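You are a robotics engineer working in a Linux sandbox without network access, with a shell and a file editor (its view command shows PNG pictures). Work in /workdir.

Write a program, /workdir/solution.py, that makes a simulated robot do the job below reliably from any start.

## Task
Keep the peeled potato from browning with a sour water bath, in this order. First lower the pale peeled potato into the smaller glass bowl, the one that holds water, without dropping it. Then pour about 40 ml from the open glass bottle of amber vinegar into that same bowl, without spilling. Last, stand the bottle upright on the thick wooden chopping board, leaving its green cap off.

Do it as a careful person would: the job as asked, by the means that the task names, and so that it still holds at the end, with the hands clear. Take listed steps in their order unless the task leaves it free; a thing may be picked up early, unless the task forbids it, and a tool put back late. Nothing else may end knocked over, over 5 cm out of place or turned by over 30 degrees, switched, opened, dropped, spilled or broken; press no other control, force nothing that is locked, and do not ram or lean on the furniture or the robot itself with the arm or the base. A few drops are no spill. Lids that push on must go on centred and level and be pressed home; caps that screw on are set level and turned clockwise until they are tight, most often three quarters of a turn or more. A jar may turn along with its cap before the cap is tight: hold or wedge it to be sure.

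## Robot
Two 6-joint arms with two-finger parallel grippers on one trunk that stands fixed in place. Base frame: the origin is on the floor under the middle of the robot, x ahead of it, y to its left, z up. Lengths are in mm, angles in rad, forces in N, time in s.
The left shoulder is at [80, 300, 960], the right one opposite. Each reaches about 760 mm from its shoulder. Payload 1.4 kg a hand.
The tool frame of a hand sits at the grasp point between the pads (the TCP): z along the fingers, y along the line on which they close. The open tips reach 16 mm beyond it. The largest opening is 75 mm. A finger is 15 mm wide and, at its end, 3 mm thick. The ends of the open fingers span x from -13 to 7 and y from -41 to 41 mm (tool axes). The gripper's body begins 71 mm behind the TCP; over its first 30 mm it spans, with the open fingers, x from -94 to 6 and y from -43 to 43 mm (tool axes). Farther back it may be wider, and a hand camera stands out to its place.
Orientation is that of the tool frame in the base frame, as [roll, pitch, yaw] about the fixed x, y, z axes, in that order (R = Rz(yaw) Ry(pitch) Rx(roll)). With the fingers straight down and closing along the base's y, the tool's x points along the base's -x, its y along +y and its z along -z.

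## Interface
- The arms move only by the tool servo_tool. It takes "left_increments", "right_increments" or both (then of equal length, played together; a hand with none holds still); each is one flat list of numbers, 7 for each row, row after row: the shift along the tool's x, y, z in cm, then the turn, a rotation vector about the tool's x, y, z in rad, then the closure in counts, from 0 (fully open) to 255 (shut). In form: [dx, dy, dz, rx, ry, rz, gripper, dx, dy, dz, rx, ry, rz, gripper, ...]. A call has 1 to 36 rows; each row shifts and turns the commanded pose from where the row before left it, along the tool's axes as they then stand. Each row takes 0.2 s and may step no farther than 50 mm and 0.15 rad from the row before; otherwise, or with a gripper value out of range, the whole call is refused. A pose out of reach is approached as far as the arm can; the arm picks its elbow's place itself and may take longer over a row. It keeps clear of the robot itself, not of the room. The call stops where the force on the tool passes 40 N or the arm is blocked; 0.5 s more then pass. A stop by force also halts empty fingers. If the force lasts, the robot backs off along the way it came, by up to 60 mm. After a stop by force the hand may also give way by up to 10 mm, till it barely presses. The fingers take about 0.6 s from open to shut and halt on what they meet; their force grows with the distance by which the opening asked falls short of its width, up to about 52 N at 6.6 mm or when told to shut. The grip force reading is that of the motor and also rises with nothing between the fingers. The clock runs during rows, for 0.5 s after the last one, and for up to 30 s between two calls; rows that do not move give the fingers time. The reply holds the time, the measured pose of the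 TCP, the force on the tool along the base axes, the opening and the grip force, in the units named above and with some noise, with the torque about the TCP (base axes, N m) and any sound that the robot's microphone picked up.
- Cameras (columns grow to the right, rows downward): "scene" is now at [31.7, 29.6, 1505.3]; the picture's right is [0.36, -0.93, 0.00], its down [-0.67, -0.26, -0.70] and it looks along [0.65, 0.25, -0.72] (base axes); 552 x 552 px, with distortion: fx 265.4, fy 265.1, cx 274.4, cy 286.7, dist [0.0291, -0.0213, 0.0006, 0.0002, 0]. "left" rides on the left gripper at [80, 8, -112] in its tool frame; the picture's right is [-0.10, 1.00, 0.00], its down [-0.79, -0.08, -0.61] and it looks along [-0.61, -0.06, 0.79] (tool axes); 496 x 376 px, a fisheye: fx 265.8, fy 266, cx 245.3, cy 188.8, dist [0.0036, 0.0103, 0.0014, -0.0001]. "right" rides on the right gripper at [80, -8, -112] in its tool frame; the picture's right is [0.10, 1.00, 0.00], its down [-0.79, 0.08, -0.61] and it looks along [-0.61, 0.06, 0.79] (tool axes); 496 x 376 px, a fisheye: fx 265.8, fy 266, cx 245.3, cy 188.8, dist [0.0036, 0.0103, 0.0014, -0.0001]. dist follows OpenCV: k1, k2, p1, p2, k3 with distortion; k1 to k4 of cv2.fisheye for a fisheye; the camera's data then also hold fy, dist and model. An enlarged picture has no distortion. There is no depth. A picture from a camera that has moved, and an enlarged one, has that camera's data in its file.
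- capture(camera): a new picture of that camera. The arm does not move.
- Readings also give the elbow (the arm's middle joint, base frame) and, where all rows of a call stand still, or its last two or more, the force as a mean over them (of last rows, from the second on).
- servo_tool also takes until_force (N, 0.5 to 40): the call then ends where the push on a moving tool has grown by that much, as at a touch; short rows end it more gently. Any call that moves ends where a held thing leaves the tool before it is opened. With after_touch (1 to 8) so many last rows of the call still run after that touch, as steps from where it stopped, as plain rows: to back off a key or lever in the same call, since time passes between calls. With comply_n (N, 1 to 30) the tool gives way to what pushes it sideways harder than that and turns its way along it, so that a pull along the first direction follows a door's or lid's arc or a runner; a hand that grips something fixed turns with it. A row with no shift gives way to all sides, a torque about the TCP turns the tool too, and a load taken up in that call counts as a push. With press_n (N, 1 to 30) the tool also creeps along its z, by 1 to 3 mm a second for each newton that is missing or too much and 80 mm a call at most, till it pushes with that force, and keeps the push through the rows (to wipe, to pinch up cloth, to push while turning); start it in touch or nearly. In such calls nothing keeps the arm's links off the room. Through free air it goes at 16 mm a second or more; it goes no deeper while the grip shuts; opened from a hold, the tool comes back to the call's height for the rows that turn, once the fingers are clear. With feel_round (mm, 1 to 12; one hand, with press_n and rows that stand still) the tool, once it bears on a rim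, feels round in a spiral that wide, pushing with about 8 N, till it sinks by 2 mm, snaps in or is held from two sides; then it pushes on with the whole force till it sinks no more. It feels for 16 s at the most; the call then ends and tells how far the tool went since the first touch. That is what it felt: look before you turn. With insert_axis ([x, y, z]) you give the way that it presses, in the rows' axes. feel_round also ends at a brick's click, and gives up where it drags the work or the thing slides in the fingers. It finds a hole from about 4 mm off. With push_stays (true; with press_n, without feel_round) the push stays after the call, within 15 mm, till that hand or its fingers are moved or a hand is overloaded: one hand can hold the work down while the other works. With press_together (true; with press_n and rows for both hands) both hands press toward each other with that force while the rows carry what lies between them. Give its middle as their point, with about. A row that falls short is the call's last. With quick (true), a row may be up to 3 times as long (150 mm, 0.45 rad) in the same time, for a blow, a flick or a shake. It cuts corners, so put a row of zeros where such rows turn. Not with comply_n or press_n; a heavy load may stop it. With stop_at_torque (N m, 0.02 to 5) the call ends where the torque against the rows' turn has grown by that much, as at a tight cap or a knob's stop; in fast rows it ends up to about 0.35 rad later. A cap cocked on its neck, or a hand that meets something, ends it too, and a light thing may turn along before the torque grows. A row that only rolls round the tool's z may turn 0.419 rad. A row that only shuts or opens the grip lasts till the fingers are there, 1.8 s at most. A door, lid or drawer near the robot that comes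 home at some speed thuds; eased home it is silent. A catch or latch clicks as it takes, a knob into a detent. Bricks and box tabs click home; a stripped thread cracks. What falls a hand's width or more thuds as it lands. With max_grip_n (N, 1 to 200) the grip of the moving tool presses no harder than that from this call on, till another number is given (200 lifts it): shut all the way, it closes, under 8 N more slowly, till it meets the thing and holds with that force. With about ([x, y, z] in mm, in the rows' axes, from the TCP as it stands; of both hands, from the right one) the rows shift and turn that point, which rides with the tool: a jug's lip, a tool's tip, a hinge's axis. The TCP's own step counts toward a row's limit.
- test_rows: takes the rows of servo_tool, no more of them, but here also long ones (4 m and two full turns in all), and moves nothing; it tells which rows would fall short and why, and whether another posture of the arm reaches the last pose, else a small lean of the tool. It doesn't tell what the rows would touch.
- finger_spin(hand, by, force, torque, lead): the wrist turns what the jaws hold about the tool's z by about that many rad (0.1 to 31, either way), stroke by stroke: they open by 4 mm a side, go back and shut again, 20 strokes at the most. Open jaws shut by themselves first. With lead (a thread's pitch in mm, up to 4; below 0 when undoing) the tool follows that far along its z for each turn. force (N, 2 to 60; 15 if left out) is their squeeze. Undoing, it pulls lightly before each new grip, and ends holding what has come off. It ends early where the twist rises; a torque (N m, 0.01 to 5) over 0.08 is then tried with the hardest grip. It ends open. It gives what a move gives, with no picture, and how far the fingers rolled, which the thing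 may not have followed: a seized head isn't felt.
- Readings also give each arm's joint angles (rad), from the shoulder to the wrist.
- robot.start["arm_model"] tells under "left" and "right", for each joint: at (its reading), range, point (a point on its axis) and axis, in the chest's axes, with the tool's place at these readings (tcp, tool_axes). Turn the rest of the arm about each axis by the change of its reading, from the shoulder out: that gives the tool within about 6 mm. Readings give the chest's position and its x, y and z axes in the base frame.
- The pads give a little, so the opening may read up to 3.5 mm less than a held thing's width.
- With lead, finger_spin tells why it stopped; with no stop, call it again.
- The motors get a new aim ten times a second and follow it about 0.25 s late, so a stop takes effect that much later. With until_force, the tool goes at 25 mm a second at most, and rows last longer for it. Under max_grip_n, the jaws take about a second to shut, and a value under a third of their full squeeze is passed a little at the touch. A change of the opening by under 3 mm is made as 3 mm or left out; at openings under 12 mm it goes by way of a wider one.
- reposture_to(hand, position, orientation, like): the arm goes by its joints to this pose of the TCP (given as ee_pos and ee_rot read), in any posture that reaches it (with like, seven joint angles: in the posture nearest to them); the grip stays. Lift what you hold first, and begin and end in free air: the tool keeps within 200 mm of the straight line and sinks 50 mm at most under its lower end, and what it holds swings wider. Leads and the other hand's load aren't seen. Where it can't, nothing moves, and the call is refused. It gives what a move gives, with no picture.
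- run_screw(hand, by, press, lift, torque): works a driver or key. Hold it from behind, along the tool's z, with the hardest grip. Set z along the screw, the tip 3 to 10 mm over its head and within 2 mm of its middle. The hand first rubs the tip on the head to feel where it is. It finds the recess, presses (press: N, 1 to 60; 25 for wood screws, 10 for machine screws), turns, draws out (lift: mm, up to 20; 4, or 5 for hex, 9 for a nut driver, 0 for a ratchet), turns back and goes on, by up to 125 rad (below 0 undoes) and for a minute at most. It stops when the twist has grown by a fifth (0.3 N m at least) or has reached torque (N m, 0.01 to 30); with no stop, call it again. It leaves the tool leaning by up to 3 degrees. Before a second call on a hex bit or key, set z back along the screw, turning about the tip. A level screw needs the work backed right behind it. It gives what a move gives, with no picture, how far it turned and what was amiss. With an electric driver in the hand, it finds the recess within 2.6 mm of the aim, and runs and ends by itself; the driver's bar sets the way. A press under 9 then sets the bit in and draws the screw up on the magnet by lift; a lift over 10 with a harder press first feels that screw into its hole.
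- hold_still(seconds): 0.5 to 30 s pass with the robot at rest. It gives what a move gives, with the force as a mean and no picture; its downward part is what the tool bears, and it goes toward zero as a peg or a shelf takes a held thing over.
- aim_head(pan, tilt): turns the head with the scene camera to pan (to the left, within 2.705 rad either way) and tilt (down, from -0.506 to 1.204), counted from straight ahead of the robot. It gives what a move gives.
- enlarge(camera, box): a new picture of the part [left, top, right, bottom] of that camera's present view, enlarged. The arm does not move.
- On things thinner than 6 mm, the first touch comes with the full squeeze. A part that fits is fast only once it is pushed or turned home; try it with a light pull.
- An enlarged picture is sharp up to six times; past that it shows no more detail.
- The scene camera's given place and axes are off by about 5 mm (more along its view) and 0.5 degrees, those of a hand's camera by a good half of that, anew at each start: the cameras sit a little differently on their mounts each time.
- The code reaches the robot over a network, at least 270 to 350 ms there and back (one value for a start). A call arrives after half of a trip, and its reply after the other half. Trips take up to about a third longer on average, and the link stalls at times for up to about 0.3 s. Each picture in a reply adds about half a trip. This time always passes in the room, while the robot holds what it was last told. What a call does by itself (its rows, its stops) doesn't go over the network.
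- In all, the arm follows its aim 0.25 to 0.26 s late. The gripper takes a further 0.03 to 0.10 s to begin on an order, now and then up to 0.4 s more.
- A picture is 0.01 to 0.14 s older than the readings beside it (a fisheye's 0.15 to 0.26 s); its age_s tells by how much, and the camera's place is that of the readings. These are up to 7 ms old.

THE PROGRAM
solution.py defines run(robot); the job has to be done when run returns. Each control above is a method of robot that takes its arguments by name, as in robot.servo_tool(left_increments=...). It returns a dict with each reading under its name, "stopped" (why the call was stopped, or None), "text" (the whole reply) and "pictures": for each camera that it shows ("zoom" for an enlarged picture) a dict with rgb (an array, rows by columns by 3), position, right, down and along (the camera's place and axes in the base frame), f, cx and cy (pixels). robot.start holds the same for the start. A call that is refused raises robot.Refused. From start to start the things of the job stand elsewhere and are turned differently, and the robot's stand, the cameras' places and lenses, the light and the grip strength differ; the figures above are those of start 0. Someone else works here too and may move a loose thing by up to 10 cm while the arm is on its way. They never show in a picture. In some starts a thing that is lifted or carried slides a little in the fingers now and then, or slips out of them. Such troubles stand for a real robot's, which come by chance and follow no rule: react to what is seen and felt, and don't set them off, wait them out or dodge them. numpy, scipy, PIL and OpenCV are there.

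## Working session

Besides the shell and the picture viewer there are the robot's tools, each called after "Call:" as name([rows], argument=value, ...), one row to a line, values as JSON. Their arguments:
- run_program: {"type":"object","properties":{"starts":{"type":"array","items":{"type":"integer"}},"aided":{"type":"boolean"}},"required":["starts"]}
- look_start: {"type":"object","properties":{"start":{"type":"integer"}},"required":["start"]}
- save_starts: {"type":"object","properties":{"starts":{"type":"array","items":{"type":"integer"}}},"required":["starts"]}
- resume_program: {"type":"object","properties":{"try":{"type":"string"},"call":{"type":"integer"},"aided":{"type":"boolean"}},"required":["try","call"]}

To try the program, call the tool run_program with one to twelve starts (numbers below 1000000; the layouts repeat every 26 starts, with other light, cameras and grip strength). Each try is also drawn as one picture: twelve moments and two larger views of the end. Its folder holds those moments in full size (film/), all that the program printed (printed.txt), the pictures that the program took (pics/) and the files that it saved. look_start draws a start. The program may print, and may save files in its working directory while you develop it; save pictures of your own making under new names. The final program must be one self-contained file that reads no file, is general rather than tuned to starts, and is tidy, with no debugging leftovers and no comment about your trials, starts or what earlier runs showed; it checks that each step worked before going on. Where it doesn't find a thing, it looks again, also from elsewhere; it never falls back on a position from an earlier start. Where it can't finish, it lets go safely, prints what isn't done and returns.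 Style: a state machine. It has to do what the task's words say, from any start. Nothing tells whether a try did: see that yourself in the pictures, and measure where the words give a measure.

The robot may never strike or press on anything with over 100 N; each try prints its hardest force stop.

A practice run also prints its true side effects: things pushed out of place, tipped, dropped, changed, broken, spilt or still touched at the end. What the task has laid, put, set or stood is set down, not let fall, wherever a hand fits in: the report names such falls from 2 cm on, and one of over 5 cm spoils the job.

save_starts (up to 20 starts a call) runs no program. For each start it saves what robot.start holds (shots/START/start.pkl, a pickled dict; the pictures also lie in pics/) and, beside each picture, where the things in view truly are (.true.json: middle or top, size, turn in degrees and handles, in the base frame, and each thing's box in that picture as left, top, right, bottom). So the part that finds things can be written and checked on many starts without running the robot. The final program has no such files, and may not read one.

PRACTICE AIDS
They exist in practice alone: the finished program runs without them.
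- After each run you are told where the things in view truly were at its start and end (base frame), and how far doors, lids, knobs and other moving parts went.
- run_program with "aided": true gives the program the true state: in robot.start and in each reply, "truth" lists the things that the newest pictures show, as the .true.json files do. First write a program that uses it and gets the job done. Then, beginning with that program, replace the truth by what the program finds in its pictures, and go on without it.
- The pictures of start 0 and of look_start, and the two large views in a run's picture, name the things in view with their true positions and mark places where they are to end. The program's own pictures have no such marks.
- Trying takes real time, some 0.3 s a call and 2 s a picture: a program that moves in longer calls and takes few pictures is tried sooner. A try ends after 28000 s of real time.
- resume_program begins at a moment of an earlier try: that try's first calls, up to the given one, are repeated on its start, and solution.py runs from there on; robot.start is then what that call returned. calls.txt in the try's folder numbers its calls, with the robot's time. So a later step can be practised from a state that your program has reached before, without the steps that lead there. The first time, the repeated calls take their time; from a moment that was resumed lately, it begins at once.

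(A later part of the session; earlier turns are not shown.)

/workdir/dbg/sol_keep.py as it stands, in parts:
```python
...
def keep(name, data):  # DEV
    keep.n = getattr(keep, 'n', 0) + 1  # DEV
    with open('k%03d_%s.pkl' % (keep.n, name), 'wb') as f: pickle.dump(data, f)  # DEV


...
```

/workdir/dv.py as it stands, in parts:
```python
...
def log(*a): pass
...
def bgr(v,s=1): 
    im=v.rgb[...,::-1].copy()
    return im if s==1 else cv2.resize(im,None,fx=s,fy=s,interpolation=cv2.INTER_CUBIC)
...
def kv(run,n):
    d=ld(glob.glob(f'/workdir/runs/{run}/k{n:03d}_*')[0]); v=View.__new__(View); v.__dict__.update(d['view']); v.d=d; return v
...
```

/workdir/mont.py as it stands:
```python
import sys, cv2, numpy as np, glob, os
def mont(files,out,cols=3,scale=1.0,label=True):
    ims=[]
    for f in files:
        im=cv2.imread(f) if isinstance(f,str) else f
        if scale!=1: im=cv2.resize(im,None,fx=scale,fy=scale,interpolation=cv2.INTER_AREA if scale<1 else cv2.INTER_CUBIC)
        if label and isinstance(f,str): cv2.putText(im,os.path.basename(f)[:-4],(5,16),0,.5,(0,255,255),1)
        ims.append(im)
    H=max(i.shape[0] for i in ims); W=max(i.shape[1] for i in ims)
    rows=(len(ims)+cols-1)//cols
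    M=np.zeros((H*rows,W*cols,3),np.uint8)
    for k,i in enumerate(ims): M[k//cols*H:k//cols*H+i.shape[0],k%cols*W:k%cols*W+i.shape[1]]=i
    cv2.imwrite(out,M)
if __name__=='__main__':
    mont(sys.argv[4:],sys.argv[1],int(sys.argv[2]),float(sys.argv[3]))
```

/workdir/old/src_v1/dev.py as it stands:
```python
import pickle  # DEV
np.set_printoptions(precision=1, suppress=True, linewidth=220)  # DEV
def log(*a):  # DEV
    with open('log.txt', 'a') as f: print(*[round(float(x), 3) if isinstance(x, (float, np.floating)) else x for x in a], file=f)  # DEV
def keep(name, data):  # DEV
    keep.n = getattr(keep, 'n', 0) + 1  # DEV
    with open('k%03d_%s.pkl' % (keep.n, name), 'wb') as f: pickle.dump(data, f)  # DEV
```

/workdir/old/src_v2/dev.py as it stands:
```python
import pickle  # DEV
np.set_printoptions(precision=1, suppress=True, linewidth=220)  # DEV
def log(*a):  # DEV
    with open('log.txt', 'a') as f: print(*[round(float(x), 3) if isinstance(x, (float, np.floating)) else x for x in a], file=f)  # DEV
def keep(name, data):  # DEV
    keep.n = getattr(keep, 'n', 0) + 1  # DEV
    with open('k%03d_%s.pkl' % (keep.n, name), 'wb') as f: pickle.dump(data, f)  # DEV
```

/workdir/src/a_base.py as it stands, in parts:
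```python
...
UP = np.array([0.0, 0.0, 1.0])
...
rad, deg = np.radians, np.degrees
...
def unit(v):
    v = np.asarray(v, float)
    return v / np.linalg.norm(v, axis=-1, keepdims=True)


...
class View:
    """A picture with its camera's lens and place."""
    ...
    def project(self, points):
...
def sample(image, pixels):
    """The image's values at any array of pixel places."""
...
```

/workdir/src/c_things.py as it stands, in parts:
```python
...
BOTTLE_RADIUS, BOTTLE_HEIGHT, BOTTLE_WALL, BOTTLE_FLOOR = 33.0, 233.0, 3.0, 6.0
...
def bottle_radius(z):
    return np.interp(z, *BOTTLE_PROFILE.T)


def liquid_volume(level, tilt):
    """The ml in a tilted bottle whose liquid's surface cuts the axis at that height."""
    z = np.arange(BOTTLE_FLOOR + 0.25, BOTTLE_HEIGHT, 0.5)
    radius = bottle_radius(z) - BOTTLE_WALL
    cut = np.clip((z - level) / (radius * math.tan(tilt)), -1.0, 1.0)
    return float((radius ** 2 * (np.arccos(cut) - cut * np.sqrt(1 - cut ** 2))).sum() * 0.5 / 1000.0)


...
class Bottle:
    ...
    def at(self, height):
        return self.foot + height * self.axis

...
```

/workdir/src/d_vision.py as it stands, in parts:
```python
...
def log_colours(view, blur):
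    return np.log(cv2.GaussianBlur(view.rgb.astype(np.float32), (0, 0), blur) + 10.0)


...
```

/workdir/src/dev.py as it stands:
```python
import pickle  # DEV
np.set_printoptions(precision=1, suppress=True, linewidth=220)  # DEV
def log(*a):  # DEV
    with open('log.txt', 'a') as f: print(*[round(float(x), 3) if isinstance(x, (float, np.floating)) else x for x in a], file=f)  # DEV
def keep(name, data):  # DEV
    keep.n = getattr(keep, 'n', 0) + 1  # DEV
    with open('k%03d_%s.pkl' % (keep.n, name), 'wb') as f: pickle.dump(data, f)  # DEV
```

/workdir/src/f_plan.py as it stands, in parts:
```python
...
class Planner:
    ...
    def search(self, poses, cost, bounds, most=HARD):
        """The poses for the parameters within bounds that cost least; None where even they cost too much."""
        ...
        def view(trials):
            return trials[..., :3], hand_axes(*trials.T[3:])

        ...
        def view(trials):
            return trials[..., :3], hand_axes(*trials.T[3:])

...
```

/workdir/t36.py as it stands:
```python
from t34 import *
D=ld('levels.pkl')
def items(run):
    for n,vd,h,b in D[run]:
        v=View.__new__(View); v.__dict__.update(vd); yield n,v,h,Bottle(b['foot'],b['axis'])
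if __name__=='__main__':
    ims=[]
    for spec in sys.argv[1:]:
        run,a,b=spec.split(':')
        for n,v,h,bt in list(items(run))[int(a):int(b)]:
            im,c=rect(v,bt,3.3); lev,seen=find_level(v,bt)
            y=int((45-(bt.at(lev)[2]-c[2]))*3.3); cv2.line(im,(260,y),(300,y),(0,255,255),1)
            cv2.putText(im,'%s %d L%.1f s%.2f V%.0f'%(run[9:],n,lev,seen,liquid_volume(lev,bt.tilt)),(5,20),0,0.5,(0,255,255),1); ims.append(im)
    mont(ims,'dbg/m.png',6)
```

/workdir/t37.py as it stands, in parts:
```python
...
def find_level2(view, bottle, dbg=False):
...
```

```bash
cd /workdir && cat src/x5.py; cat build.sh; sed -n 60,130p runs/031_start42/calls.txt | cut -c1-170
```

```text
def run(robot):
    robot.start['pictures']=robot.capture(camera='left')['pictures']
    A=Arm(robot,'left',Scene()); K=A.kinematics
    J=np.loadtxt('/workdir/runs/029_start35/joints.txt'); r=J[np.argmin(np.abs(J[:,9:15]-K.angles(*A.reading)).sum(1)[:NMAX]+1e-6*-np.arange(len(J))[:NMAX])]
    A.grip=SHUT; A.target=r[3:9].copy(); A.course=r[21:27].copy(); A.trim=r[27:33].copy(); A.command=K.chain(r[15:21])[2]
    b=Bottle([0,0,0.]); A.held=b.moved(*inverse(*beside(b,hand_axes(0.,rad(67)),90.)))
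    np.set_printoptions(precision=3,suppress=True,linewidth=220)
    def step(tag,f):
        p0,R0=A.reading
        try: f(); ok=True
        except Setback: ok=False
        p,R=A.reading; c=A.command; o=A.reply
        log('X',tag,'OK ' if ok else 'BLOCKED',p.round(),'d %.0f a %.3f'%(norm(c[0]-p),norm(turn_vector(R.T@c[1]))),'c-q',(K.angles(*c)-K.angles(p,R))[1:5],'moved %.1f %.3f'%(norm(p-p0),norm(turn_vector(R.T@R0))),'F',o['left_contact_force'],'t',o['time_s'])
        return ok
    p,R=A.aim; back=-unit(R[:,2]*[1,1,0]); az=math.atan2(R[1,2],R[0,2])
    hi=p+130*UP+40*back
    lift=paced((p,R),[(p+25*UP+11*back,R),(p+60*UP+35*back,R),carrying(hi,R)],60.,0.3)
    step('lift',lambda:A.play([(p,R)]*8+lift,list(np.linspace(0,6.7,8))+[6.7]*len(lift)))
    for lean in range(52,90,4):
        g=(hi,hand_axes(az,rad(lean)))
        if not step('lean %d'%lean,lambda:A.glide([g],speed=60.,spin=.3)): step('  back',lambda:A.glide([carrying(hi,R)],speed=60.)); continue
        if not step('  hold',lambda:A.play([g]*6)): step('  back',lambda:A.glide([carrying(hi,R)],speed=60.))
NMAX=37
#!/bin/bash
cd /workdir; cat src/a_base.py src/dev.py src/[b-h]_*.py src/y_job.py "$@" > solution.py; python3 -m pyflakes solution.py 2>/dev/null | head; python3 -c "import ast;ast.parse(open('solution.py').read())"; wc -l solution.py
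60 136.2 s servo_tool
61 138.6 s servo_tool
62 140.4 s servo_tool
63 144.3 s servo_tool
64 144.6 s enlarge
65 152.8 s servo_tool
66 153.1 s enlarge
67 155.7 s servo_tool
68 163.3 s servo_tool
69 163.6 s enlarge
70 171.7 s servo_tool
71 172.0 s enlarge
72 174.8 s servo_tool
73 182.9 s servo_tool
74 183.2 s enlarge
75 184.5 s enlarge
76 189.1 s servo_tool
77 191.6 s servo_tool
78 193.4 s servo_tool
79 197.2 s servo_tool
80 197.6 s enlarge
81 198.4 s enlarge
82 203.3 s servo_tool
83 205.7 s servo_tool
84 208.6 s servo_tool
85 212.6 s servo_tool
86 212.9 s enlarge
87 213.8 s enlarge
88 218.8 s servo_tool
89 221.2 s servo_tool
90 225.2 s servo_tool
91 229.3 s servo_tool
92 229.6 s enlarge
93 230.5 s enlarge
94 235.3 s servo_tool
95 237.8 s servo_tool
96 242.0 s servo_tool
97 246.1 s servo_tool
98 246.4 s enlarge
99 254.8 s servo_tool
100 255.1 s enlarge
101 257.3 s servo_tool
102 258.6 s servo_tool
103 266.5 s servo_tool
104 266.8 s enlarge
105 275.5 s servo_tool
106 275.8 s enlarge
107 278.4 s servo_tool
108 286.1 s servo_tool
109 286.4 s enlarge
110 294.5 s servo_tool
111 294.8 s enlarge
112 297.6 s servo_tool
113 305.8 s servo_tool
114 306.1 s enlarge
115 314.9 s servo_tool
116 321.7 s servo_tool
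117 327.9 s servo_tool
118 329.5 s servo_tool
119 331.5 s servo_tool
120 331.8 s capture
121 335.2 s servo_tool
122 340.2 s servo_tool
123 340.6 s capture
124 341.2 s enlarge
125 342.7 s enlarge
126 343.8 s enlarge
127 348.0 s servo_tool
128 348.3 s capture
129 352.2 s servo_tool
130 352.5 s capture
```

```bash
cd /workdir && cp -r src old/src_v3 && cat > src/x6.py <<'E'


def run(robot):
    D=pickle.load(open('/workdir/levels.pkl','rb'))['031_start42']
    n,vd,h,b=[d for d in D if d[0]==41][0]; bt=Bottle(b['foot'],b['axis'])
    d=vd['d']; M=d['reading'][1]@d['pose'][1].T
    base=View(robot.capture(camera='right')['pictures']['right'])
    pts=np.vstack([bt.at(z)+np.array([[0,0,25],[0,0,-25.]]) for z in (115,175)])
    box=base.box(base.origin+(pts-vd['origin'])@M.T,8)
    print(box)
    for k in range(14):
        r=robot.enlarge(camera='right',box=box); v=View(r['pictures']['zoom'])
        v.axes=M.T@v.axes; v.origin=vd['origin']
        keep('z',dict(view=vars(v),t=r['time_s'],b=b))
        robot.hold_still(seconds=0.5 if k<8 else 2.0)
E
./build.sh src/x6.py
```

```text
1815 solution.py
```

Call:
resume_program(try="031_start42", call=91)

```text
start 42: the program crashed; ended at 231 s after 2 calls; force stops 0; side effects: vinegar is still touched; picture: runs/032_start42/film.png
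truly, at the start (base frame, mm): peeled potato middle [591.0, 112.0, 983.0], turned -178.0 degrees; glass water bowl middle [640.0, 268.0, 1003.0], turned 90.0 degrees; vinegar bottle middle [578.0, -51.0, 1038.0], turned 79.0 degrees; chopping board middle [640.0, 278.0, 940.0], turned 90.0 degrees; woven placemat middle [659.0, -152.0, 921.0], its own corners [[899.0, -347.0, 921.0], [899.0, 42.0, 921.0], [419.0, 42.0, 921.0], [419.0, -347.0, 921.0]], 100% lying open; saucepan lid middle [542.0, -602.0, 1035.0], turned -70.0 degrees; saucepan middle [570.0, -680.0, 969.0], turned -70.0 degrees; lid middle [699.0, -130.0, 929.0], turned 90.0 degrees
truly, at the end (base frame, mm): peeled potato middle [635.0, 282.0, 988.0], turned 180.0 degrees; glass water bowl middle [640.0, 268.0, 1003.0], turned 90.0 degrees; vinegar bottle middle [545.0, 387.0, 1114.0], turned 105.0 degrees; chopping board middle [640.0, 278.0, 940.0], turned 90.0 degrees; potato middle [652.0, 605.0, 1008.0], turned -175.0 degrees; potato middle [625.0, 657.0, 997.0], turned 33.0 degrees; potato middle [725.0, 616.0, 992.0], turned 46.0 degrees; large glass bowl middle [692.0, 684.0, 979.0], turned 90.0 degrees; potato middle [703.0, 706.0, 1003.0], turned -178.0 degrees; woven placemat middle [659.0, 714.0, 921.0], its own corners [[899.0, 519.0, 921.0], [899.0, 909.0, 921.0], [419.0, 909.0, 921.0], [419.0, 519.0, 921.0]], 100% lying open; potato middle [739.0, 689.0, 954.0], turned 95.0 degrees; woven placemat middle [659.0, -152.0, 921.0], its own corners [[899.0, -347.0, 921.0], [899.0, 42.0, 921.0], [419.0, 42.0, 921.0], [419.0, -347.0, 921.0]], 100% lying open; potato middle [672.0, 773.0, 1022.0], turned -175.0 degrees
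[172, 62, 268, 135]
Traceback (most recent call last):
  File "solution.py", line 1814, in run
    keep('z',dict(view=vars(v),t=r['time_s'],b=b))
                                 ~^^^^^^^^^^
KeyError: 'time_s'
```

```bash
cd /workdir && sed -i "s/t=r\['time_s'\]/t=t/; s/    for k in range(14):/    t=robot.start['time_s']\n    for k in range(14):/; s/        robot.hold_still(seconds=0.5 if k<8 else 2.0)/        t=robot.hold_still(seconds=0.5 if k<8 else 2.0)['time_s']/" src/x6.py && ./build.sh src/x6.py
```

```text
1816 solution.py
```

Call:
resume_program(try="031_start42", call=91)

```text
start 42: the program ran to its end; ended at 264 s after 29 calls; force stops 0; side effects: vinegar is still touched; picture: runs/033_start42/film.png
truly, at the start (base frame, mm): peeled potato middle [591.0, 112.0, 983.0], turned -178.0 degrees; glass water bowl middle [640.0, 268.0, 1003.0], turned 90.0 degrees; vinegar bottle middle [578.0, -51.0, 1038.0], turned 79.0 degrees; chopping board middle [640.0, 278.0, 940.0], turned 90.0 degrees; woven placemat middle [659.0, -152.0, 921.0], its own corners [[899.0, -347.0, 921.0], [899.0, 42.0, 921.0], [419.0, 42.0, 921.0], [419.0, -347.0, 921.0]], 100% lying open; saucepan lid middle [542.0, -602.0, 1035.0], turned -70.0 degrees; saucepan middle [570.0, -680.0, 969.0], turned -70.0 degrees; lid middle [699.0, -130.0, 929.0], turned 90.0 degrees
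truly, at the end (base frame, mm): glass water bowl middle [640.0, 268.0, 1003.0], turned 90.0 degrees; vinegar bottle middle [545.0, 388.0, 1114.0], turned 105.0 degrees; chopping board middle [640.0, 278.0, 940.0], turned 90.0 degrees; potato middle [652.0, 605.0, 1008.0], turned -175.0 degrees; potato middle [625.0, 657.0, 997.0], turned 33.0 degrees; potato middle [725.0, 616.0, 992.0], turned 46.0 degrees; large glass bowl middle [692.0, 684.0, 979.0], turned 90.0 degrees; potato middle [627.0, 720.0, 976.0], turned 84.0 degrees; potato middle [703.0, 706.0, 1003.0], turned -178.0 degrees; woven placemat middle [659.0, 714.0, 921.0], its own corners [[899.0, 519.0, 921.0], [899.0, 909.0, 921.0], [419.0, 909.0, 921.0], [419.0, 519.0, 921.0]], 100% lying open; potato middle [739.0, 689.0, 954.0], turned 95.0 degrees; lid middle [700.0, -130.0, 929.0], turned 90.0 degrees; woven placemat middle [659.0, -152.0, 921.0], its own corners [[899.0, -347.0, 921.0], [899.0, 42.0, 921.0], [419.0, 42.0, 921.0], [419.0, -347.0, 921.0]], 100% lying open; potato middle [672.0, 773.0, 1022.0], turned -175.0 degrees; potato middle [698.0, 756.0, 976.0], turned -172.0 degrees
[172, 62, 268, 135]
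```

```bash
cd /workdir && cat > t38.py <<'E'
from t37 import *
ims=[]
for n in range(1,15):
    v=kv(sys.argv[1],n); b=v.d['b']; bt=Bottle(b['foot'],b['axis'])
    lev,seen=find_level2(v,bt); im=cv2.resize(bgr(v),None,fx=0.7,fy=0.7,interpolation=cv2.INTER_AREA)
    t='t%.1f L%.2f V%.1f s%.2f'%(v.d['t'],lev,liquid_volume(lev,bt.tilt),seen); print(t)
    cv2.putText(im,t,(5,20),0,0.55,(0,255,255),2); ims.append(im)
mont(ims,'dbg/m.png',5)
E
python3 t38.py 033_start42
```

```text
t229.3 L115.79 V307.2 s0.58
t231.7 L116.10 V308.1 s0.58
t233.4 L116.03 V307.9 s0.57
t235.2 L115.92 V307.6 s0.57
t236.9 L115.96 V307.7 s0.60
t238.7 L116.11 V308.1 s0.59
t240.5 L115.75 V307.1 s0.60
t242.2 L115.88 V307.5 s0.57
t244.0 L116.07 V308.0 s0.58
t247.3 L116.04 V307.9 s0.58
t250.5 L116.14 V308.2 s0.58
t253.8 L116.34 V308.7 s0.57
t257.1 L116.60 V309.5 s0.59
t260.3 L116.44 V309.0 s0.56
```

View /workdir/dbg/m.png

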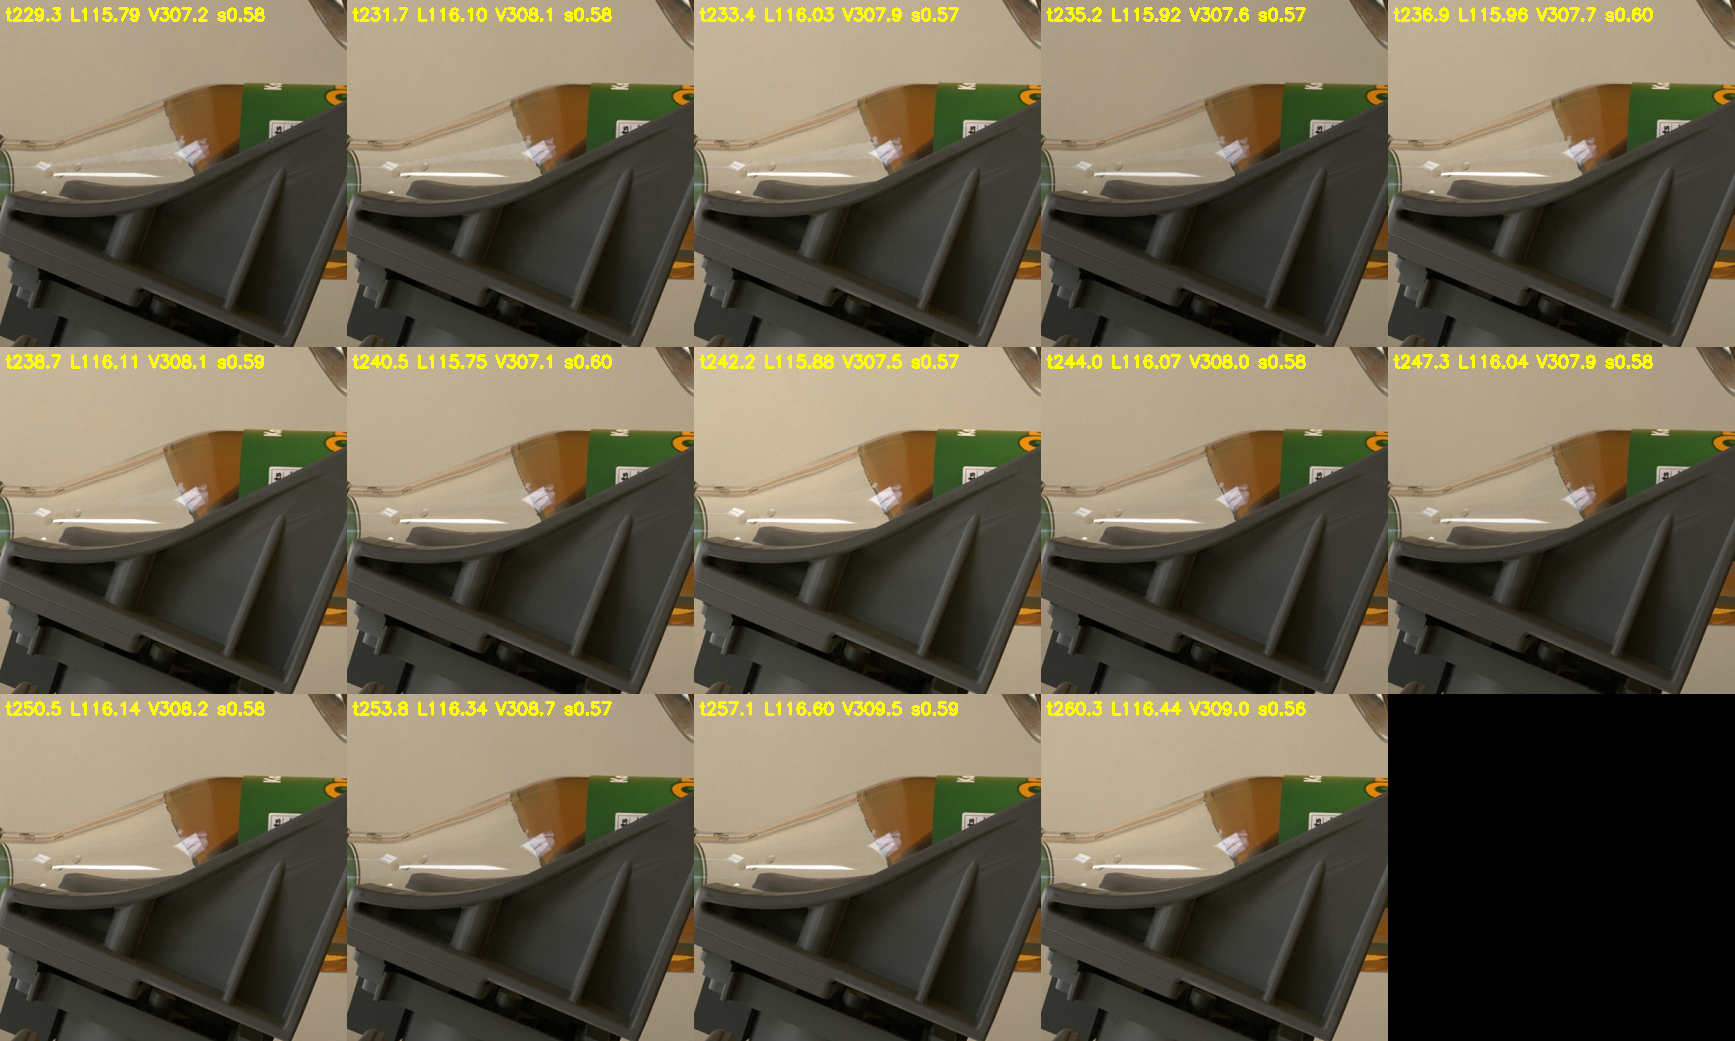

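```bash
cd /workdir && cat > src/x6.py <<'E'


def run(robot):
    box=[172,52,292,143]
    def shot(tag):
        v=View(robot.enlarge(camera='right',box=box)['pictures']['zoom']); keep('z',dict(view=vars(v),t=tag))
    def rows(steps):
        r=robot.servo_tool(left_increments=[x for s in steps for x in (*s,255)]); log(r['stopped'],r['time_s'],r['left_ee_pos'],np.round(r['left_ee_rot'],3).tolist())
    shot('start')
    rows([(0.2,0,0,0,0,0)]*3+[(-0.2,0,0,0,0,0)]*3); shot('shift 6mm')
    rows([(0,0,0,0,0.02,0)]*5); shot('+0.1')
    rows([(0,0,0,0,-0.02,0)]*5); shot('0')
    rows([(0,0,0,0,-0.02,0)]*5); shot('-0.1')
    rows([(0,0,0,0,0.02,0)]*5); shot('0')
    rows([(0,0,0,0,0.02,0)]*14); shot('+0.28')
    rows([(0,0,0,0,-0.02,0)]*14); shot('0')
    rows([(0,0,0,0,-0.02,0)]*14); shot('-0.28')
    rows([(0,0,0,0,0.02,0)]*14); shot('0')
    rows([(0,0,0,0,0.06,0)]*5+[(0,0,0,0,-0.06,0)]*5); shot('quick')
    rows([(0,0,0,0,-0.06,0)]*5+[(0,0,0,0,0.06,0)]*5); shot('quick')
E
./build.sh src/x6.py; cat > t39.py <<'E'
from dv import *
ims=[]
for n in range(1,len(glob.glob(f'runs/{sys.argv[1]}/k*_z.pkl'))+1):
    v=kv(sys.argv[1],n); im=cv2.resize(bgr(v),None,fx=0.7,fy=0.7,interpolation=cv2.INTER_AREA)
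    cv2.putText(im,str(v.d['t']),(5,20),0,0.55,(0,255,255),2); ims.append(im)
mont(ims,'dbg/m.png',5)
E
```

```text
1820 solution.py
```

Call:
resume_program(try="031_start42", call=91)

```text
start 42: the program ran to its end; ended at 264 s after 23 calls; force stops 0; side effects: vinegar is still touched; picture: runs/034_start42/film.png
truly, at the start (base frame, mm): peeled potato middle [591.0, 112.0, 983.0], turned -178.0 degrees; glass water bowl middle [640.0, 268.0, 1003.0], turned 90.0 degrees; vinegar bottle middle [578.0, -51.0, 1038.0], turned 79.0 degrees; chopping board middle [640.0, 278.0, 940.0], turned 90.0 degrees; woven placemat middle [659.0, -152.0, 921.0], its own corners [[899.0, -347.0, 921.0], [899.0, 42.0, 921.0], [419.0, 42.0, 921.0], [419.0, -347.0, 921.0]], 100% lying open; saucepan lid middle [542.0, -602.0, 1035.0], turned -70.0 degrees; saucepan middle [570.0, -680.0, 969.0], turned -70.0 degrees; lid middle [699.0, -130.0, 929.0], turned 90.0 degrees
truly, at the end (base frame, mm): glass water bowl middle [640.0, 268.0, 1003.0], turned 90.0 degrees; vinegar bottle middle [525.0, 389.0, 1097.0], turned 106.0 degrees; chopping board middle [640.0, 278.0, 940.0], turned 90.0 degrees; potato middle [652.0, 605.0, 1008.0], turned -175.0 degrees; potato middle [625.0, 657.0, 997.0], turned 33.0 degrees; potato middle [725.0, 616.0, 992.0], turned 46.0 degrees; large glass bowl middle [692.0, 684.0, 979.0], turned 90.0 degrees; potato middle [627.0, 720.0, 976.0], turned 84.0 degrees; potato middle [703.0, 706.0, 1003.0], turned -178.0 degrees; woven placemat middle [659.0, 714.0, 921.0], its own corners [[899.0, 519.0, 921.0], [899.0, 909.0, 921.0], [419.0, 909.0, 921.0], [419.0, 519.0, 921.0]], 100% lying open; potato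 middle [739.0, 689.0, 954.0], turned 95.0 degrees; lid middle [700.0, -130.0, 929.0], turned 90.0 degrees; woven placemat middle [659.0, -152.0, 921.0], its own corners [[899.0, -347.0, 921.0], [899.0, 42.0, 921.0], [419.0, 42.0, 921.0], [419.0, -347.0, 921.0]], 100% lying open; potato middle [672.0, 773.0, 1022.0], turned -175.0 degrees; potato middle [698.0, 756.0, 976.0], turned -172.0 degrees
```

```bash
cd /workdir && python3 t39.py 034_start42; cat runs/034_start42/log.txt
```

```text
None 231.8 [541.4, 387.6, 1089.2] [3.049, 0.644, 3.117]
None 234.1 [543.0, 388.0, 1092.0] [3.056, 0.585, 3.128]
None 236.3 [542.3, 388.0, 1076.1] [3.054, 0.644, 3.124]
None 238.6 [539.9, 386.9, 1071.6] [3.049, 0.724, 3.115]
None 240.9 [538.8, 387.9, 1084.0] [3.056, 0.665, 3.126]
None 245.0 [537.6, 388.0, 1083.6] [3.056, 0.543, 3.134]
None 249.1 [531.4, 385.1, 1062.9] [3.047, 0.761, 3.112]
None 253.1 [530.0, 386.2, 1053.3] [3.02, 1.007, 3.073]
None 257.2 [527.6, 386.6, 1069.4] [3.051, 0.782, 3.117]
None 260.5 [531.8, 385.5, 1062.1] [3.046, 0.775, 3.11]
None 263.8 [527.6, 387.2, 1068.9] [3.051, 0.801, 3.115]
```

View /workdir/dbg/m.png

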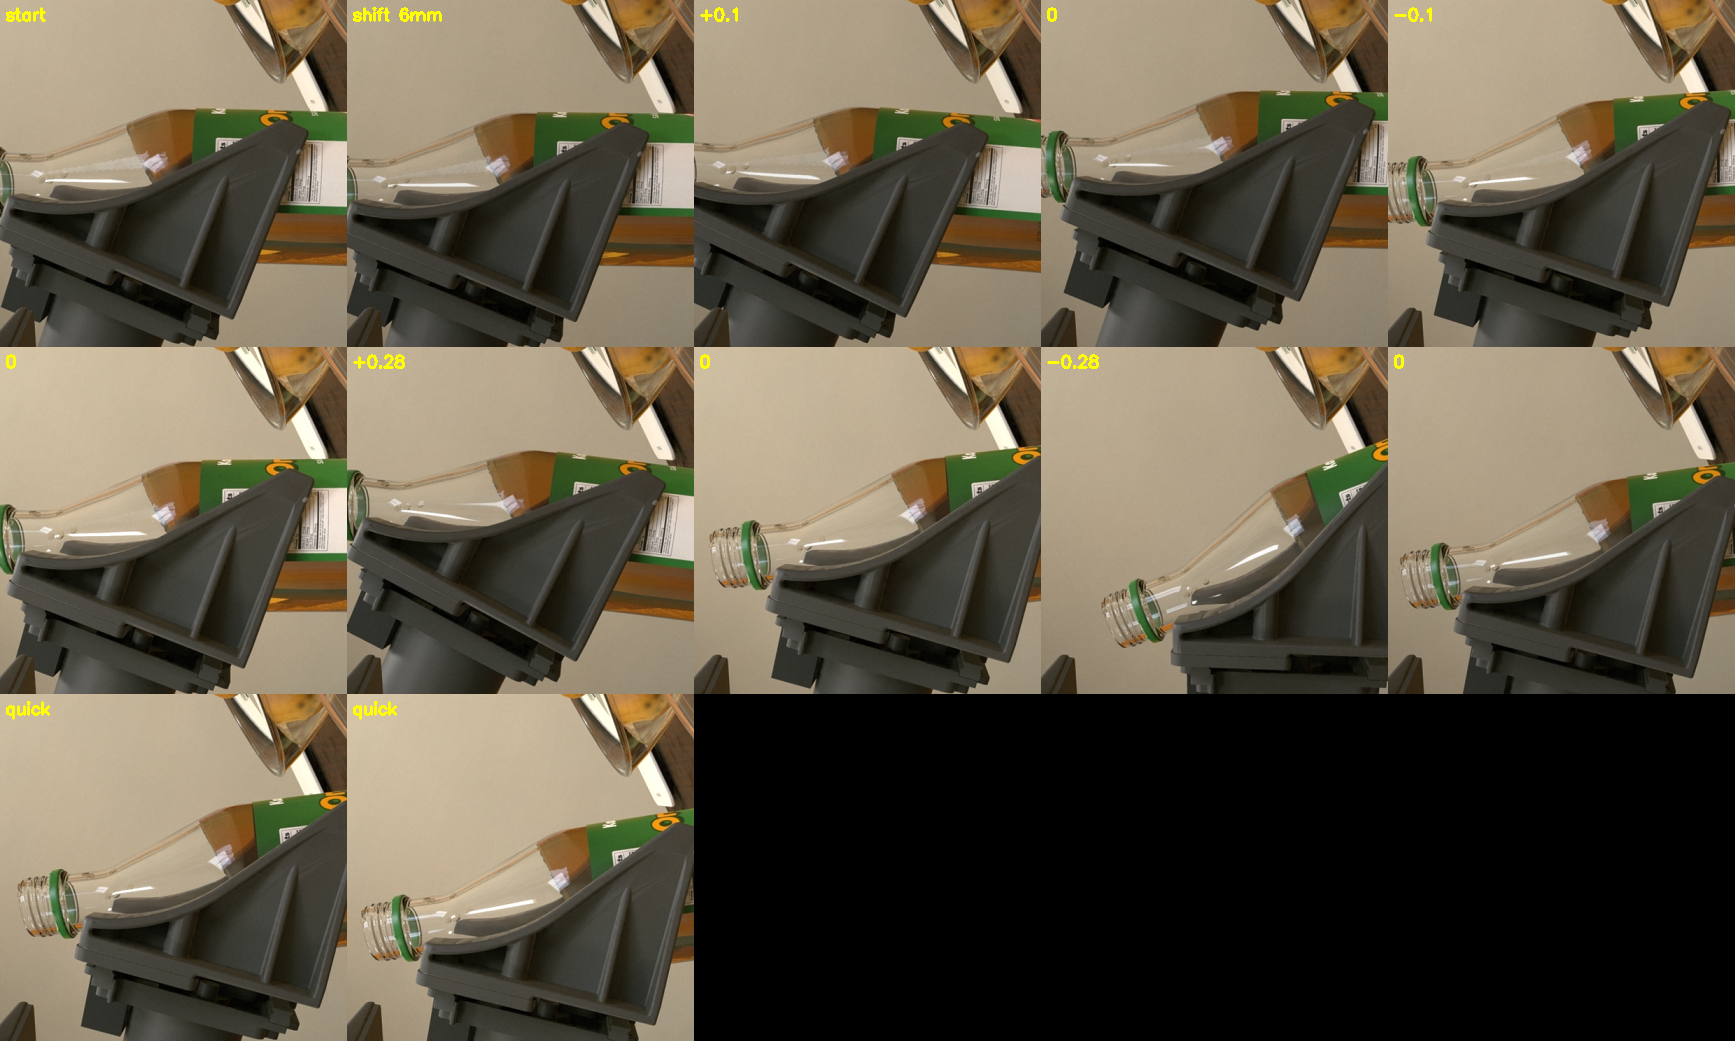

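```bash
cd /workdir && cat > t40.py <<'E'
from t37 import *
a=kv('033_start42',1); b=kv('033_start42',8); c=kv('033_start42',14)
ims=[cv2.resize(bgr(v)[90:290,190:390],None,fx=3,fy=3,interpolation=cv2.INTER_CUBIC) for v in (a,b,c)]
L={n:v for n,v,h,bt in items('031_start42')}
ims+=[cv2.resize(bgr(L[n])[220:380,x:x+160],(600,600),interpolation=cv2.INTER_CUBIC) for n,x in ((41,130),(41,280))]
ims+=[cv2.resize(bgr(L[n])[220:380,x:x+160],(600,600),interpolation=cv2.INTER_CUBIC) for n,x in ((50,280),)]
mont(ims,'dbg/m.png',3)
for run in D:
    if run<'029': continue
    s=run+': '
    for n,v,h,bt in list(items(run))[:13]:
        lev,seen,sec,sh,am,(levels,C)=find_level2(v,bt,True)
        def band(a,b): return np.median(C[(levels>lev+a)&(levels<lev+b)].reshape(-1,3),0)
        d=band(2,6)-band(-7,-2)
        s+='%.0f(%.2f %.2f) '%(liquid_volume(lev,bt.tilt),d[2]-d[0],d[0])
    print(s)
E
python3 t40.py
```

```text
029_start29: 356(0.27 0.28) 358(0.27 0.27) 357(0.27 0.28) 358(0.26 0.26) 352(0.26 0.27) 357(0.27 0.28) 
029_start30: 360(0.30 0.26) 343(0.39 0.27) 321(0.54 0.24) 
029_start38: 352(0.35 0.29) 356(0.34 0.28) 358(0.33 0.28) 360(0.32 0.27) 358(0.33 0.29) 
029_start45: 355(0.33 0.24) 356(0.33 0.25) 337(0.48 0.27) 325(0.54 0.24) 320(0.54 0.24) 
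029_start47: 356(0.27 0.27) 359(0.27 0.28) 356(0.25 0.28) 360(0.26 0.28) 354(0.28 0.27) 330(0.76 0.32) 315(0.46 0.26) 
031_start42: 357(0.26 0.27) 367(0.18 0.27) 359(0.25 0.27) 360(0.21 0.15) 357(0.28 0.23) 367(0.50 0.27) 369(0.47 0.27) 367(0.49 0.26) 354(0.30 0.26) 357(0.29 0.27) 350(0.22 0.15) 354(0.33 0.26) 356(0.28 0.28) 
031_start44: 356(0.27 0.27) 356(0.27 0.26) 344(0.30 0.27) 332(0.77 0.30) 299(0.01 0.85) 
031_start55: 357(0.30 0.28) 356(0.30 0.27) 356(0.30 0.27) 361(0.47 0.31) 347(0.35 0.29) 340(0.40 0.29) 320(0.53 0.27) 316(0.54 0.27) 
031_start61: 359(0.33 0.28) 361(0.32 0.27) 359(0.32 0.27) 360(0.32 0.27) 372(0.43 0.30) 359(0.32 0.29) 357(0.40 0.24) 357(0.35 0.24) 357(0.32 0.29) 355(0.39 0.24) 358(0.35 0.24) 353(0.36 0.26) 345(0.43 0.26) 
031_start64: 358(0.33 0.25) 359(0.31 0.25) 357(0.31 0.25) 359(0.32 0.24) 350(0.36 0.26) 336(0.46 0.26) 326(1.10 0.31) 314(0.50 0.31) 
031_start73: 361(0.36 0.27) 366(0.45 0.31) 367(0.46 0.31) 356(0.35 0.27) 357(0.43 0.24) 361(0.37 0.22) 357(0.37 0.28) 359(0.44 0.24) 365(0.38 0.22) 359(0.38 0.27) 355(0.44 0.24) 358(0.39 0.23) 358(0.38 0.27) 
```

View /workdir/dbg/m.png

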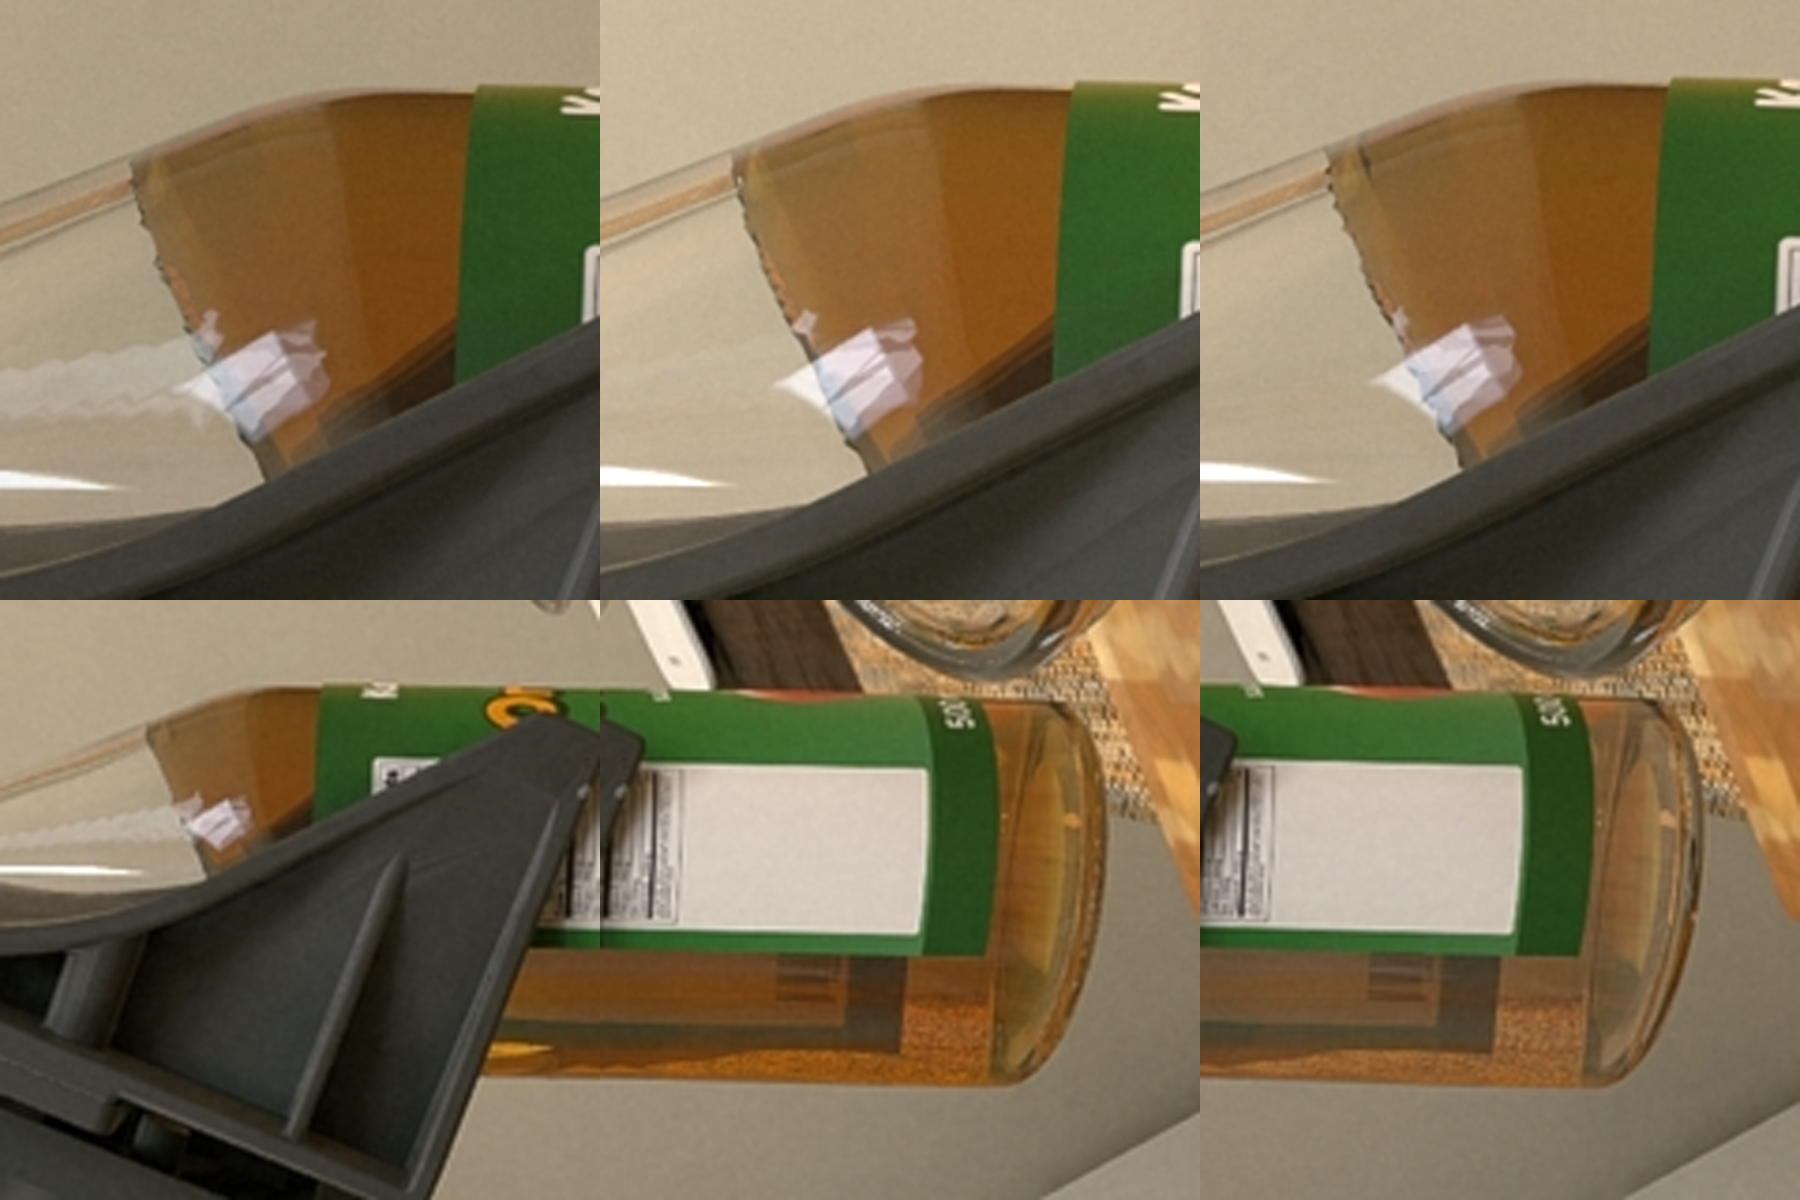

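```bash
cd /workdir && cat > t41.py <<'E'
from t37 import *
def wall(bt,view,z,share):
    low = unit(bt.axis * bt.axis[2] - UP); near = np.cross(bt.axis, low); near *= np.sign(near @ (view.origin - bt.foot))
    Z,S=np.meshgrid(z,share)
    return bt.foot+Z[...,None]*bt.axis+(bottle_radius(Z)-BOTTLE_WALL)[...,None]*(S[...,None]*low+np.sqrt(1-S**2)[...,None]*near)
for run in D:
    if run<'012': continue
    s=run+': '
    for n,v,h,bt in list(items(run))[:16]:
        lev,seen,sec,sh,am,(levels,C)=find_level2(v,bt,True)
        col=log_colours(v,1.0); ch=col[...,0]-col[...,2]
        air=np.median(sample(ch,v.project(wall(bt,v,np.linspace(170,180,10),np.linspace(0.3,0.8,10)))))
        deep=sample(ch,v.project(wall(bt,v,np.linspace(125,131,10),np.linspace(0.4,0.85,12))))
        foot=sample(ch,v.project(wall(bt,v,np.linspace(9,17,10),np.linspace(-0.7,0.7,12))))
        s+='%.0f(%.2f %.2f) '%(liquid_volume(lev,bt.tilt),np.percentile(deep,75)-air,np.median(foot)-air)
    print(s)
E
python3 t41.py
```

```text
012_start2: 358(0.60 0.45) 349(0.64 0.50) 328(0.61 0.49) 315(0.57 0.51) 
013_start0: 361(0.49 0.37) 359(0.54 0.43) 356(0.54 0.42) 337(0.54 0.42) 321(0.50 0.41) 
013_start1: 359(0.58 0.47) 354(0.63 0.59) 351(0.61 0.50) 324(0.60 0.58) 322(0.59 0.51) 314(0.57 0.58) 
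013_start10: 360(0.58 0.43) 360(0.60 0.45) 331(0.58 0.54) 320(0.54 0.50) 
013_start7: 360(0.58 0.46) 
026_start12: 357(0.66 0.56) 
026_start3: 360(0.54 0.43) 
026_start36: 354(0.58 0.51) 331(0.62 0.55) 324(0.61 0.52) 318(0.56 0.53) 
026_start7: 360(0.58 0.46) 360(0.58 0.48) 358(0.59 0.49) 340(0.60 0.47) 327(0.56 0.46) 326(0.55 0.47) 
029_start29: 356(0.52 0.42) 358(0.52 0.41) 357(0.52 0.43) 358(0.51 0.39) 352(0.52 0.49) 357(0.51 0.42) 
029_start30: 360(0.63 0.45) 343(0.66 0.52) 321(0.62 0.48) 
029_start38: 352(0.63 0.53) 356(0.63 0.51) 358(0.62 0.48) 360(0.60 0.46) 358(0.64 0.46) 
029_start45: 355(0.62 0.41) 356(0.62 0.46) 337(0.66 0.46) 325(0.63 0.47) 320(0.62 0.48) 
029_start47: 356(0.57 0.46) 359(0.58 0.45) 356(0.59 0.48) 360(0.59 0.45) 354(0.59 0.45) 330(1.40 0.97) 315(0.52 0.45) 
031_start42: 357(0.58 0.45) 367(0.69 0.52) 359(0.62 0.47) 360(0.41 0.22) 357(0.52 0.51) 367(1.26 0.99) 369(1.25 0.97) 367(1.25 0.97) 354(0.52 0.50) 357(0.57 0.43) 350(0.41 0.29) 354(0.52 0.51) 356(0.57 0.43) 355(0.40 0.20) 356(0.51 0.49) 357(0.56 0.42) 
031_start44: 356(0.44 0.44) 356(0.48 0.47) 344(0.52 0.43) 332(1.18 0.92) 299(0.44 0.49) 
031_start55: 357(0.61 0.56) 356(0.64 0.59) 356(0.65 0.58) 361(1.47 1.06) 347(0.63 0.58) 340(0.65 0.60) 320(0.59 0.59) 316(0.59 0.60) 
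031_start61: 359(0.55 0.45) 361(0.56 0.45) 359(0.57 0.46) 360(0.56 0.45) 372(1.38 0.90) 359(0.57 0.45) 357(0.57 0.37) 357(0.49 0.46) 357(0.56 0.45) 355(0.56 0.41) 358(0.50 0.45) 353(0.60 0.50) 345(0.64 0.51) 324(0.61 0.55) 324(0.61 0.54) 315(0.56 0.54) 
031_start64: 358(0.63 0.52) 359(0.63 0.53) 357(0.65 0.53) 359(0.64 0.52) 350(0.65 0.54) 336(0.62 0.52) 326(1.43 1.08) 314(0.56 0.52) 
031_start73: 361(0.62 0.41) 366(1.52 1.09) 367(1.51 1.06) 356(0.66 0.56) 357(0.57 0.31) 361(0.50 0.36) 357(0.64 0.54) 359(0.54 0.21) 365(0.47 0.37) 359(0.64 0.51) 355(0.51 0.28) 358(0.55 0.51) 358(0.63 0.52) 356(0.50 0.26) 358(0.55 0.49) 356(0.65 0.50) 
```

```bash
cd /workdir && cat > t42.py <<'E'
from t37 import *
import re
def wall(bt,view,z,share):
    low = unit(bt.axis * bt.axis[2] - UP); near = np.cross(bt.axis, low); near *= np.sign(near @ (view.origin - bt.foot))
    Z,S=np.meshgrid(z,share)
    return bt.foot+Z[...,None]*bt.axis+(bottle_radius(Z)-BOTTLE_WALL)[...,None]*(S[...,None]*low+np.sqrt(1-S**2)[...,None]*near)
S={}
for run in D:
    if run<'013': continue
    vols=[]
    for n,v,h,bt in items(run):
        lev,seen=find_level2(v,bt)
        col=log_colours(v,1.0); ch=col[...,0]-col[...,2]
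        air=np.median(sample(ch,v.project(wall(bt,v,np.linspace(170,180,10),np.linspace(0.3,0.8,10)))))
        deep=np.percentile(sample(ch,v.project(wall(bt,v,np.linspace(125,131,10),np.linspace(0.4,0.85,12)))),75)-air
        vols.append((liquid_volume(lev,bt.tilt)-10*(deep>0.9),deep>0.9))
    k=-1; sips=[]; pend=None
    for l in open(f'runs/{run}/log.txt'):
        if l.startswith('MEASURE'):
            k+=1
            if k>=len(vols): break
            if pend: sips.append((*pend,*vols[k])); pend=None
        if l.startswith('SIP'):
            m=re.search(r'reached (\S+) (\S+) for (\S+)',l)
            if m: pend=(vols[k][0],float(m[2]),float(m[3]))
    if sips: S[run]=sips; print(run,' '.join('[%.0f %.1f %.1fs -> %.1f%s]'%(a,t,s,a-b,'*' if d else '') for a,t,s,b,d in sips))
pickle.dump(S,open('sips.pkl','wb'))
for t in range(76,90): print(t,round(liquid_volume(233-9.9*math.tan(rad(t)),rad(t))),end='; ')
E
python3 t42.py
```

```text
013_start0 [361 81.4 2.8s -> 1.9] [359 82.4 4.2s -> 2.9] [356 83.5 4.4s -> 18.6] [337 84.4 3.3s -> 16.1]
013_start1 [359 81.3 3.6s -> 5.3] [354 82.7 2.8s -> 2.9] [351 84.1 3.2s -> 26.9] [324 84.8 1.5s -> 1.9] [322 84.0 3.7s -> 8.6]
013_start10 [360 81.2 3.6s -> 0.3] [360 83.4 4.0s -> 28.8] [331 83.9 3.3s -> 10.7]
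026_start36 [354 81.8 1.5s -> 22.9] [331 81.0 4.1s -> 6.9] [324 80.9 6.4s -> 5.8]
026_start7 [360 81.3 3.6s -> -0.2] [360 82.0 8.4s -> 1.9] [358 84.5 3.3s -> 18.1] [340 84.5 5.6s -> 12.6] [327 84.8 1.5s -> 1.7]
029_start30 [360 81.5 1.5s -> 17.1] [343 81.6 3.2s -> 22.0]
029_start45 [356 81.6 2.7s -> 18.8] [337 81.7 3.5s -> 12.4] [325 81.9 2.7s -> 4.9]
029_start47 [356 81.5 3.2s -> -3.0] [359 82.8 2.8s -> 3.2] [356 83.9 3.4s -> -3.4] [360 84.9 5.2s -> 5.1] [354 86.8 4.1s -> 34.3*] [320 87.4 3.2s -> 4.7]
031_start42 [357 78.3 1.5s -> -10.3] [367 78.3 3.3s -> 8.4] [357 78.8 3.3s -> 0.5*] [357 79.4 4.4s -> -2.8*] [359 80.2 5.5s -> 1.8*] [357 80.7 5.7s -> 3.5]
031_start44 [356 77.5 8.0s -> 0.5] [356 79.0 3.8s -> 11.7] [344 81.1 2.8s -> 21.8*] [322 81.0 7.0s -> 23.3]
031_start55 [357 77.5 8.1s -> 0.4] [356 79.1 4.2s -> 0.0] [356 79.9 8.0s -> 5.1*] [351 81.2 4.5s -> 3.8] [347 81.6 5.0s -> 7.8] [340 83.0 3.2s -> 19.3] [320 82.9 1.5s -> 4.0]
031_start61 [359 77.5 6.2s -> -1.6] [361 78.6 6.0s -> 1.7] [359 80.6 1.5s -> -1.1] [360 81.2 3.9s -> -1.5*] [362 82.6 2.6s -> 3.3] [353 83.0 3.0s -> 7.8] [345 83.9 2.5s -> 20.9] [324 82.8 8.0s -> -0.0] [324 83.7 3.4s -> 8.8]
031_start64 [358 77.7 4.8s -> -0.9] [359 79.2 3.3s -> 1.6] [357 80.3 4.6s -> -2.3] [359 82.2 1.5s -> 9.3] [350 82.4 4.5s -> 13.9] [336 83.1 4.4s -> 19.7*] [316 83.5 2.8s -> 2.0]
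031_start73 [361 77.7 3.5s -> 5.0*] [356 78.0 5.8s -> -1.1*] [357 78.7 3.9s -> 1.0]
76 408; 77 399; 78 388; 79 374; 80 358; 81 338; 82 317; 83 294; 84 270; 85 245; 86 221; 87 196; 88 171; 89 147; 
```

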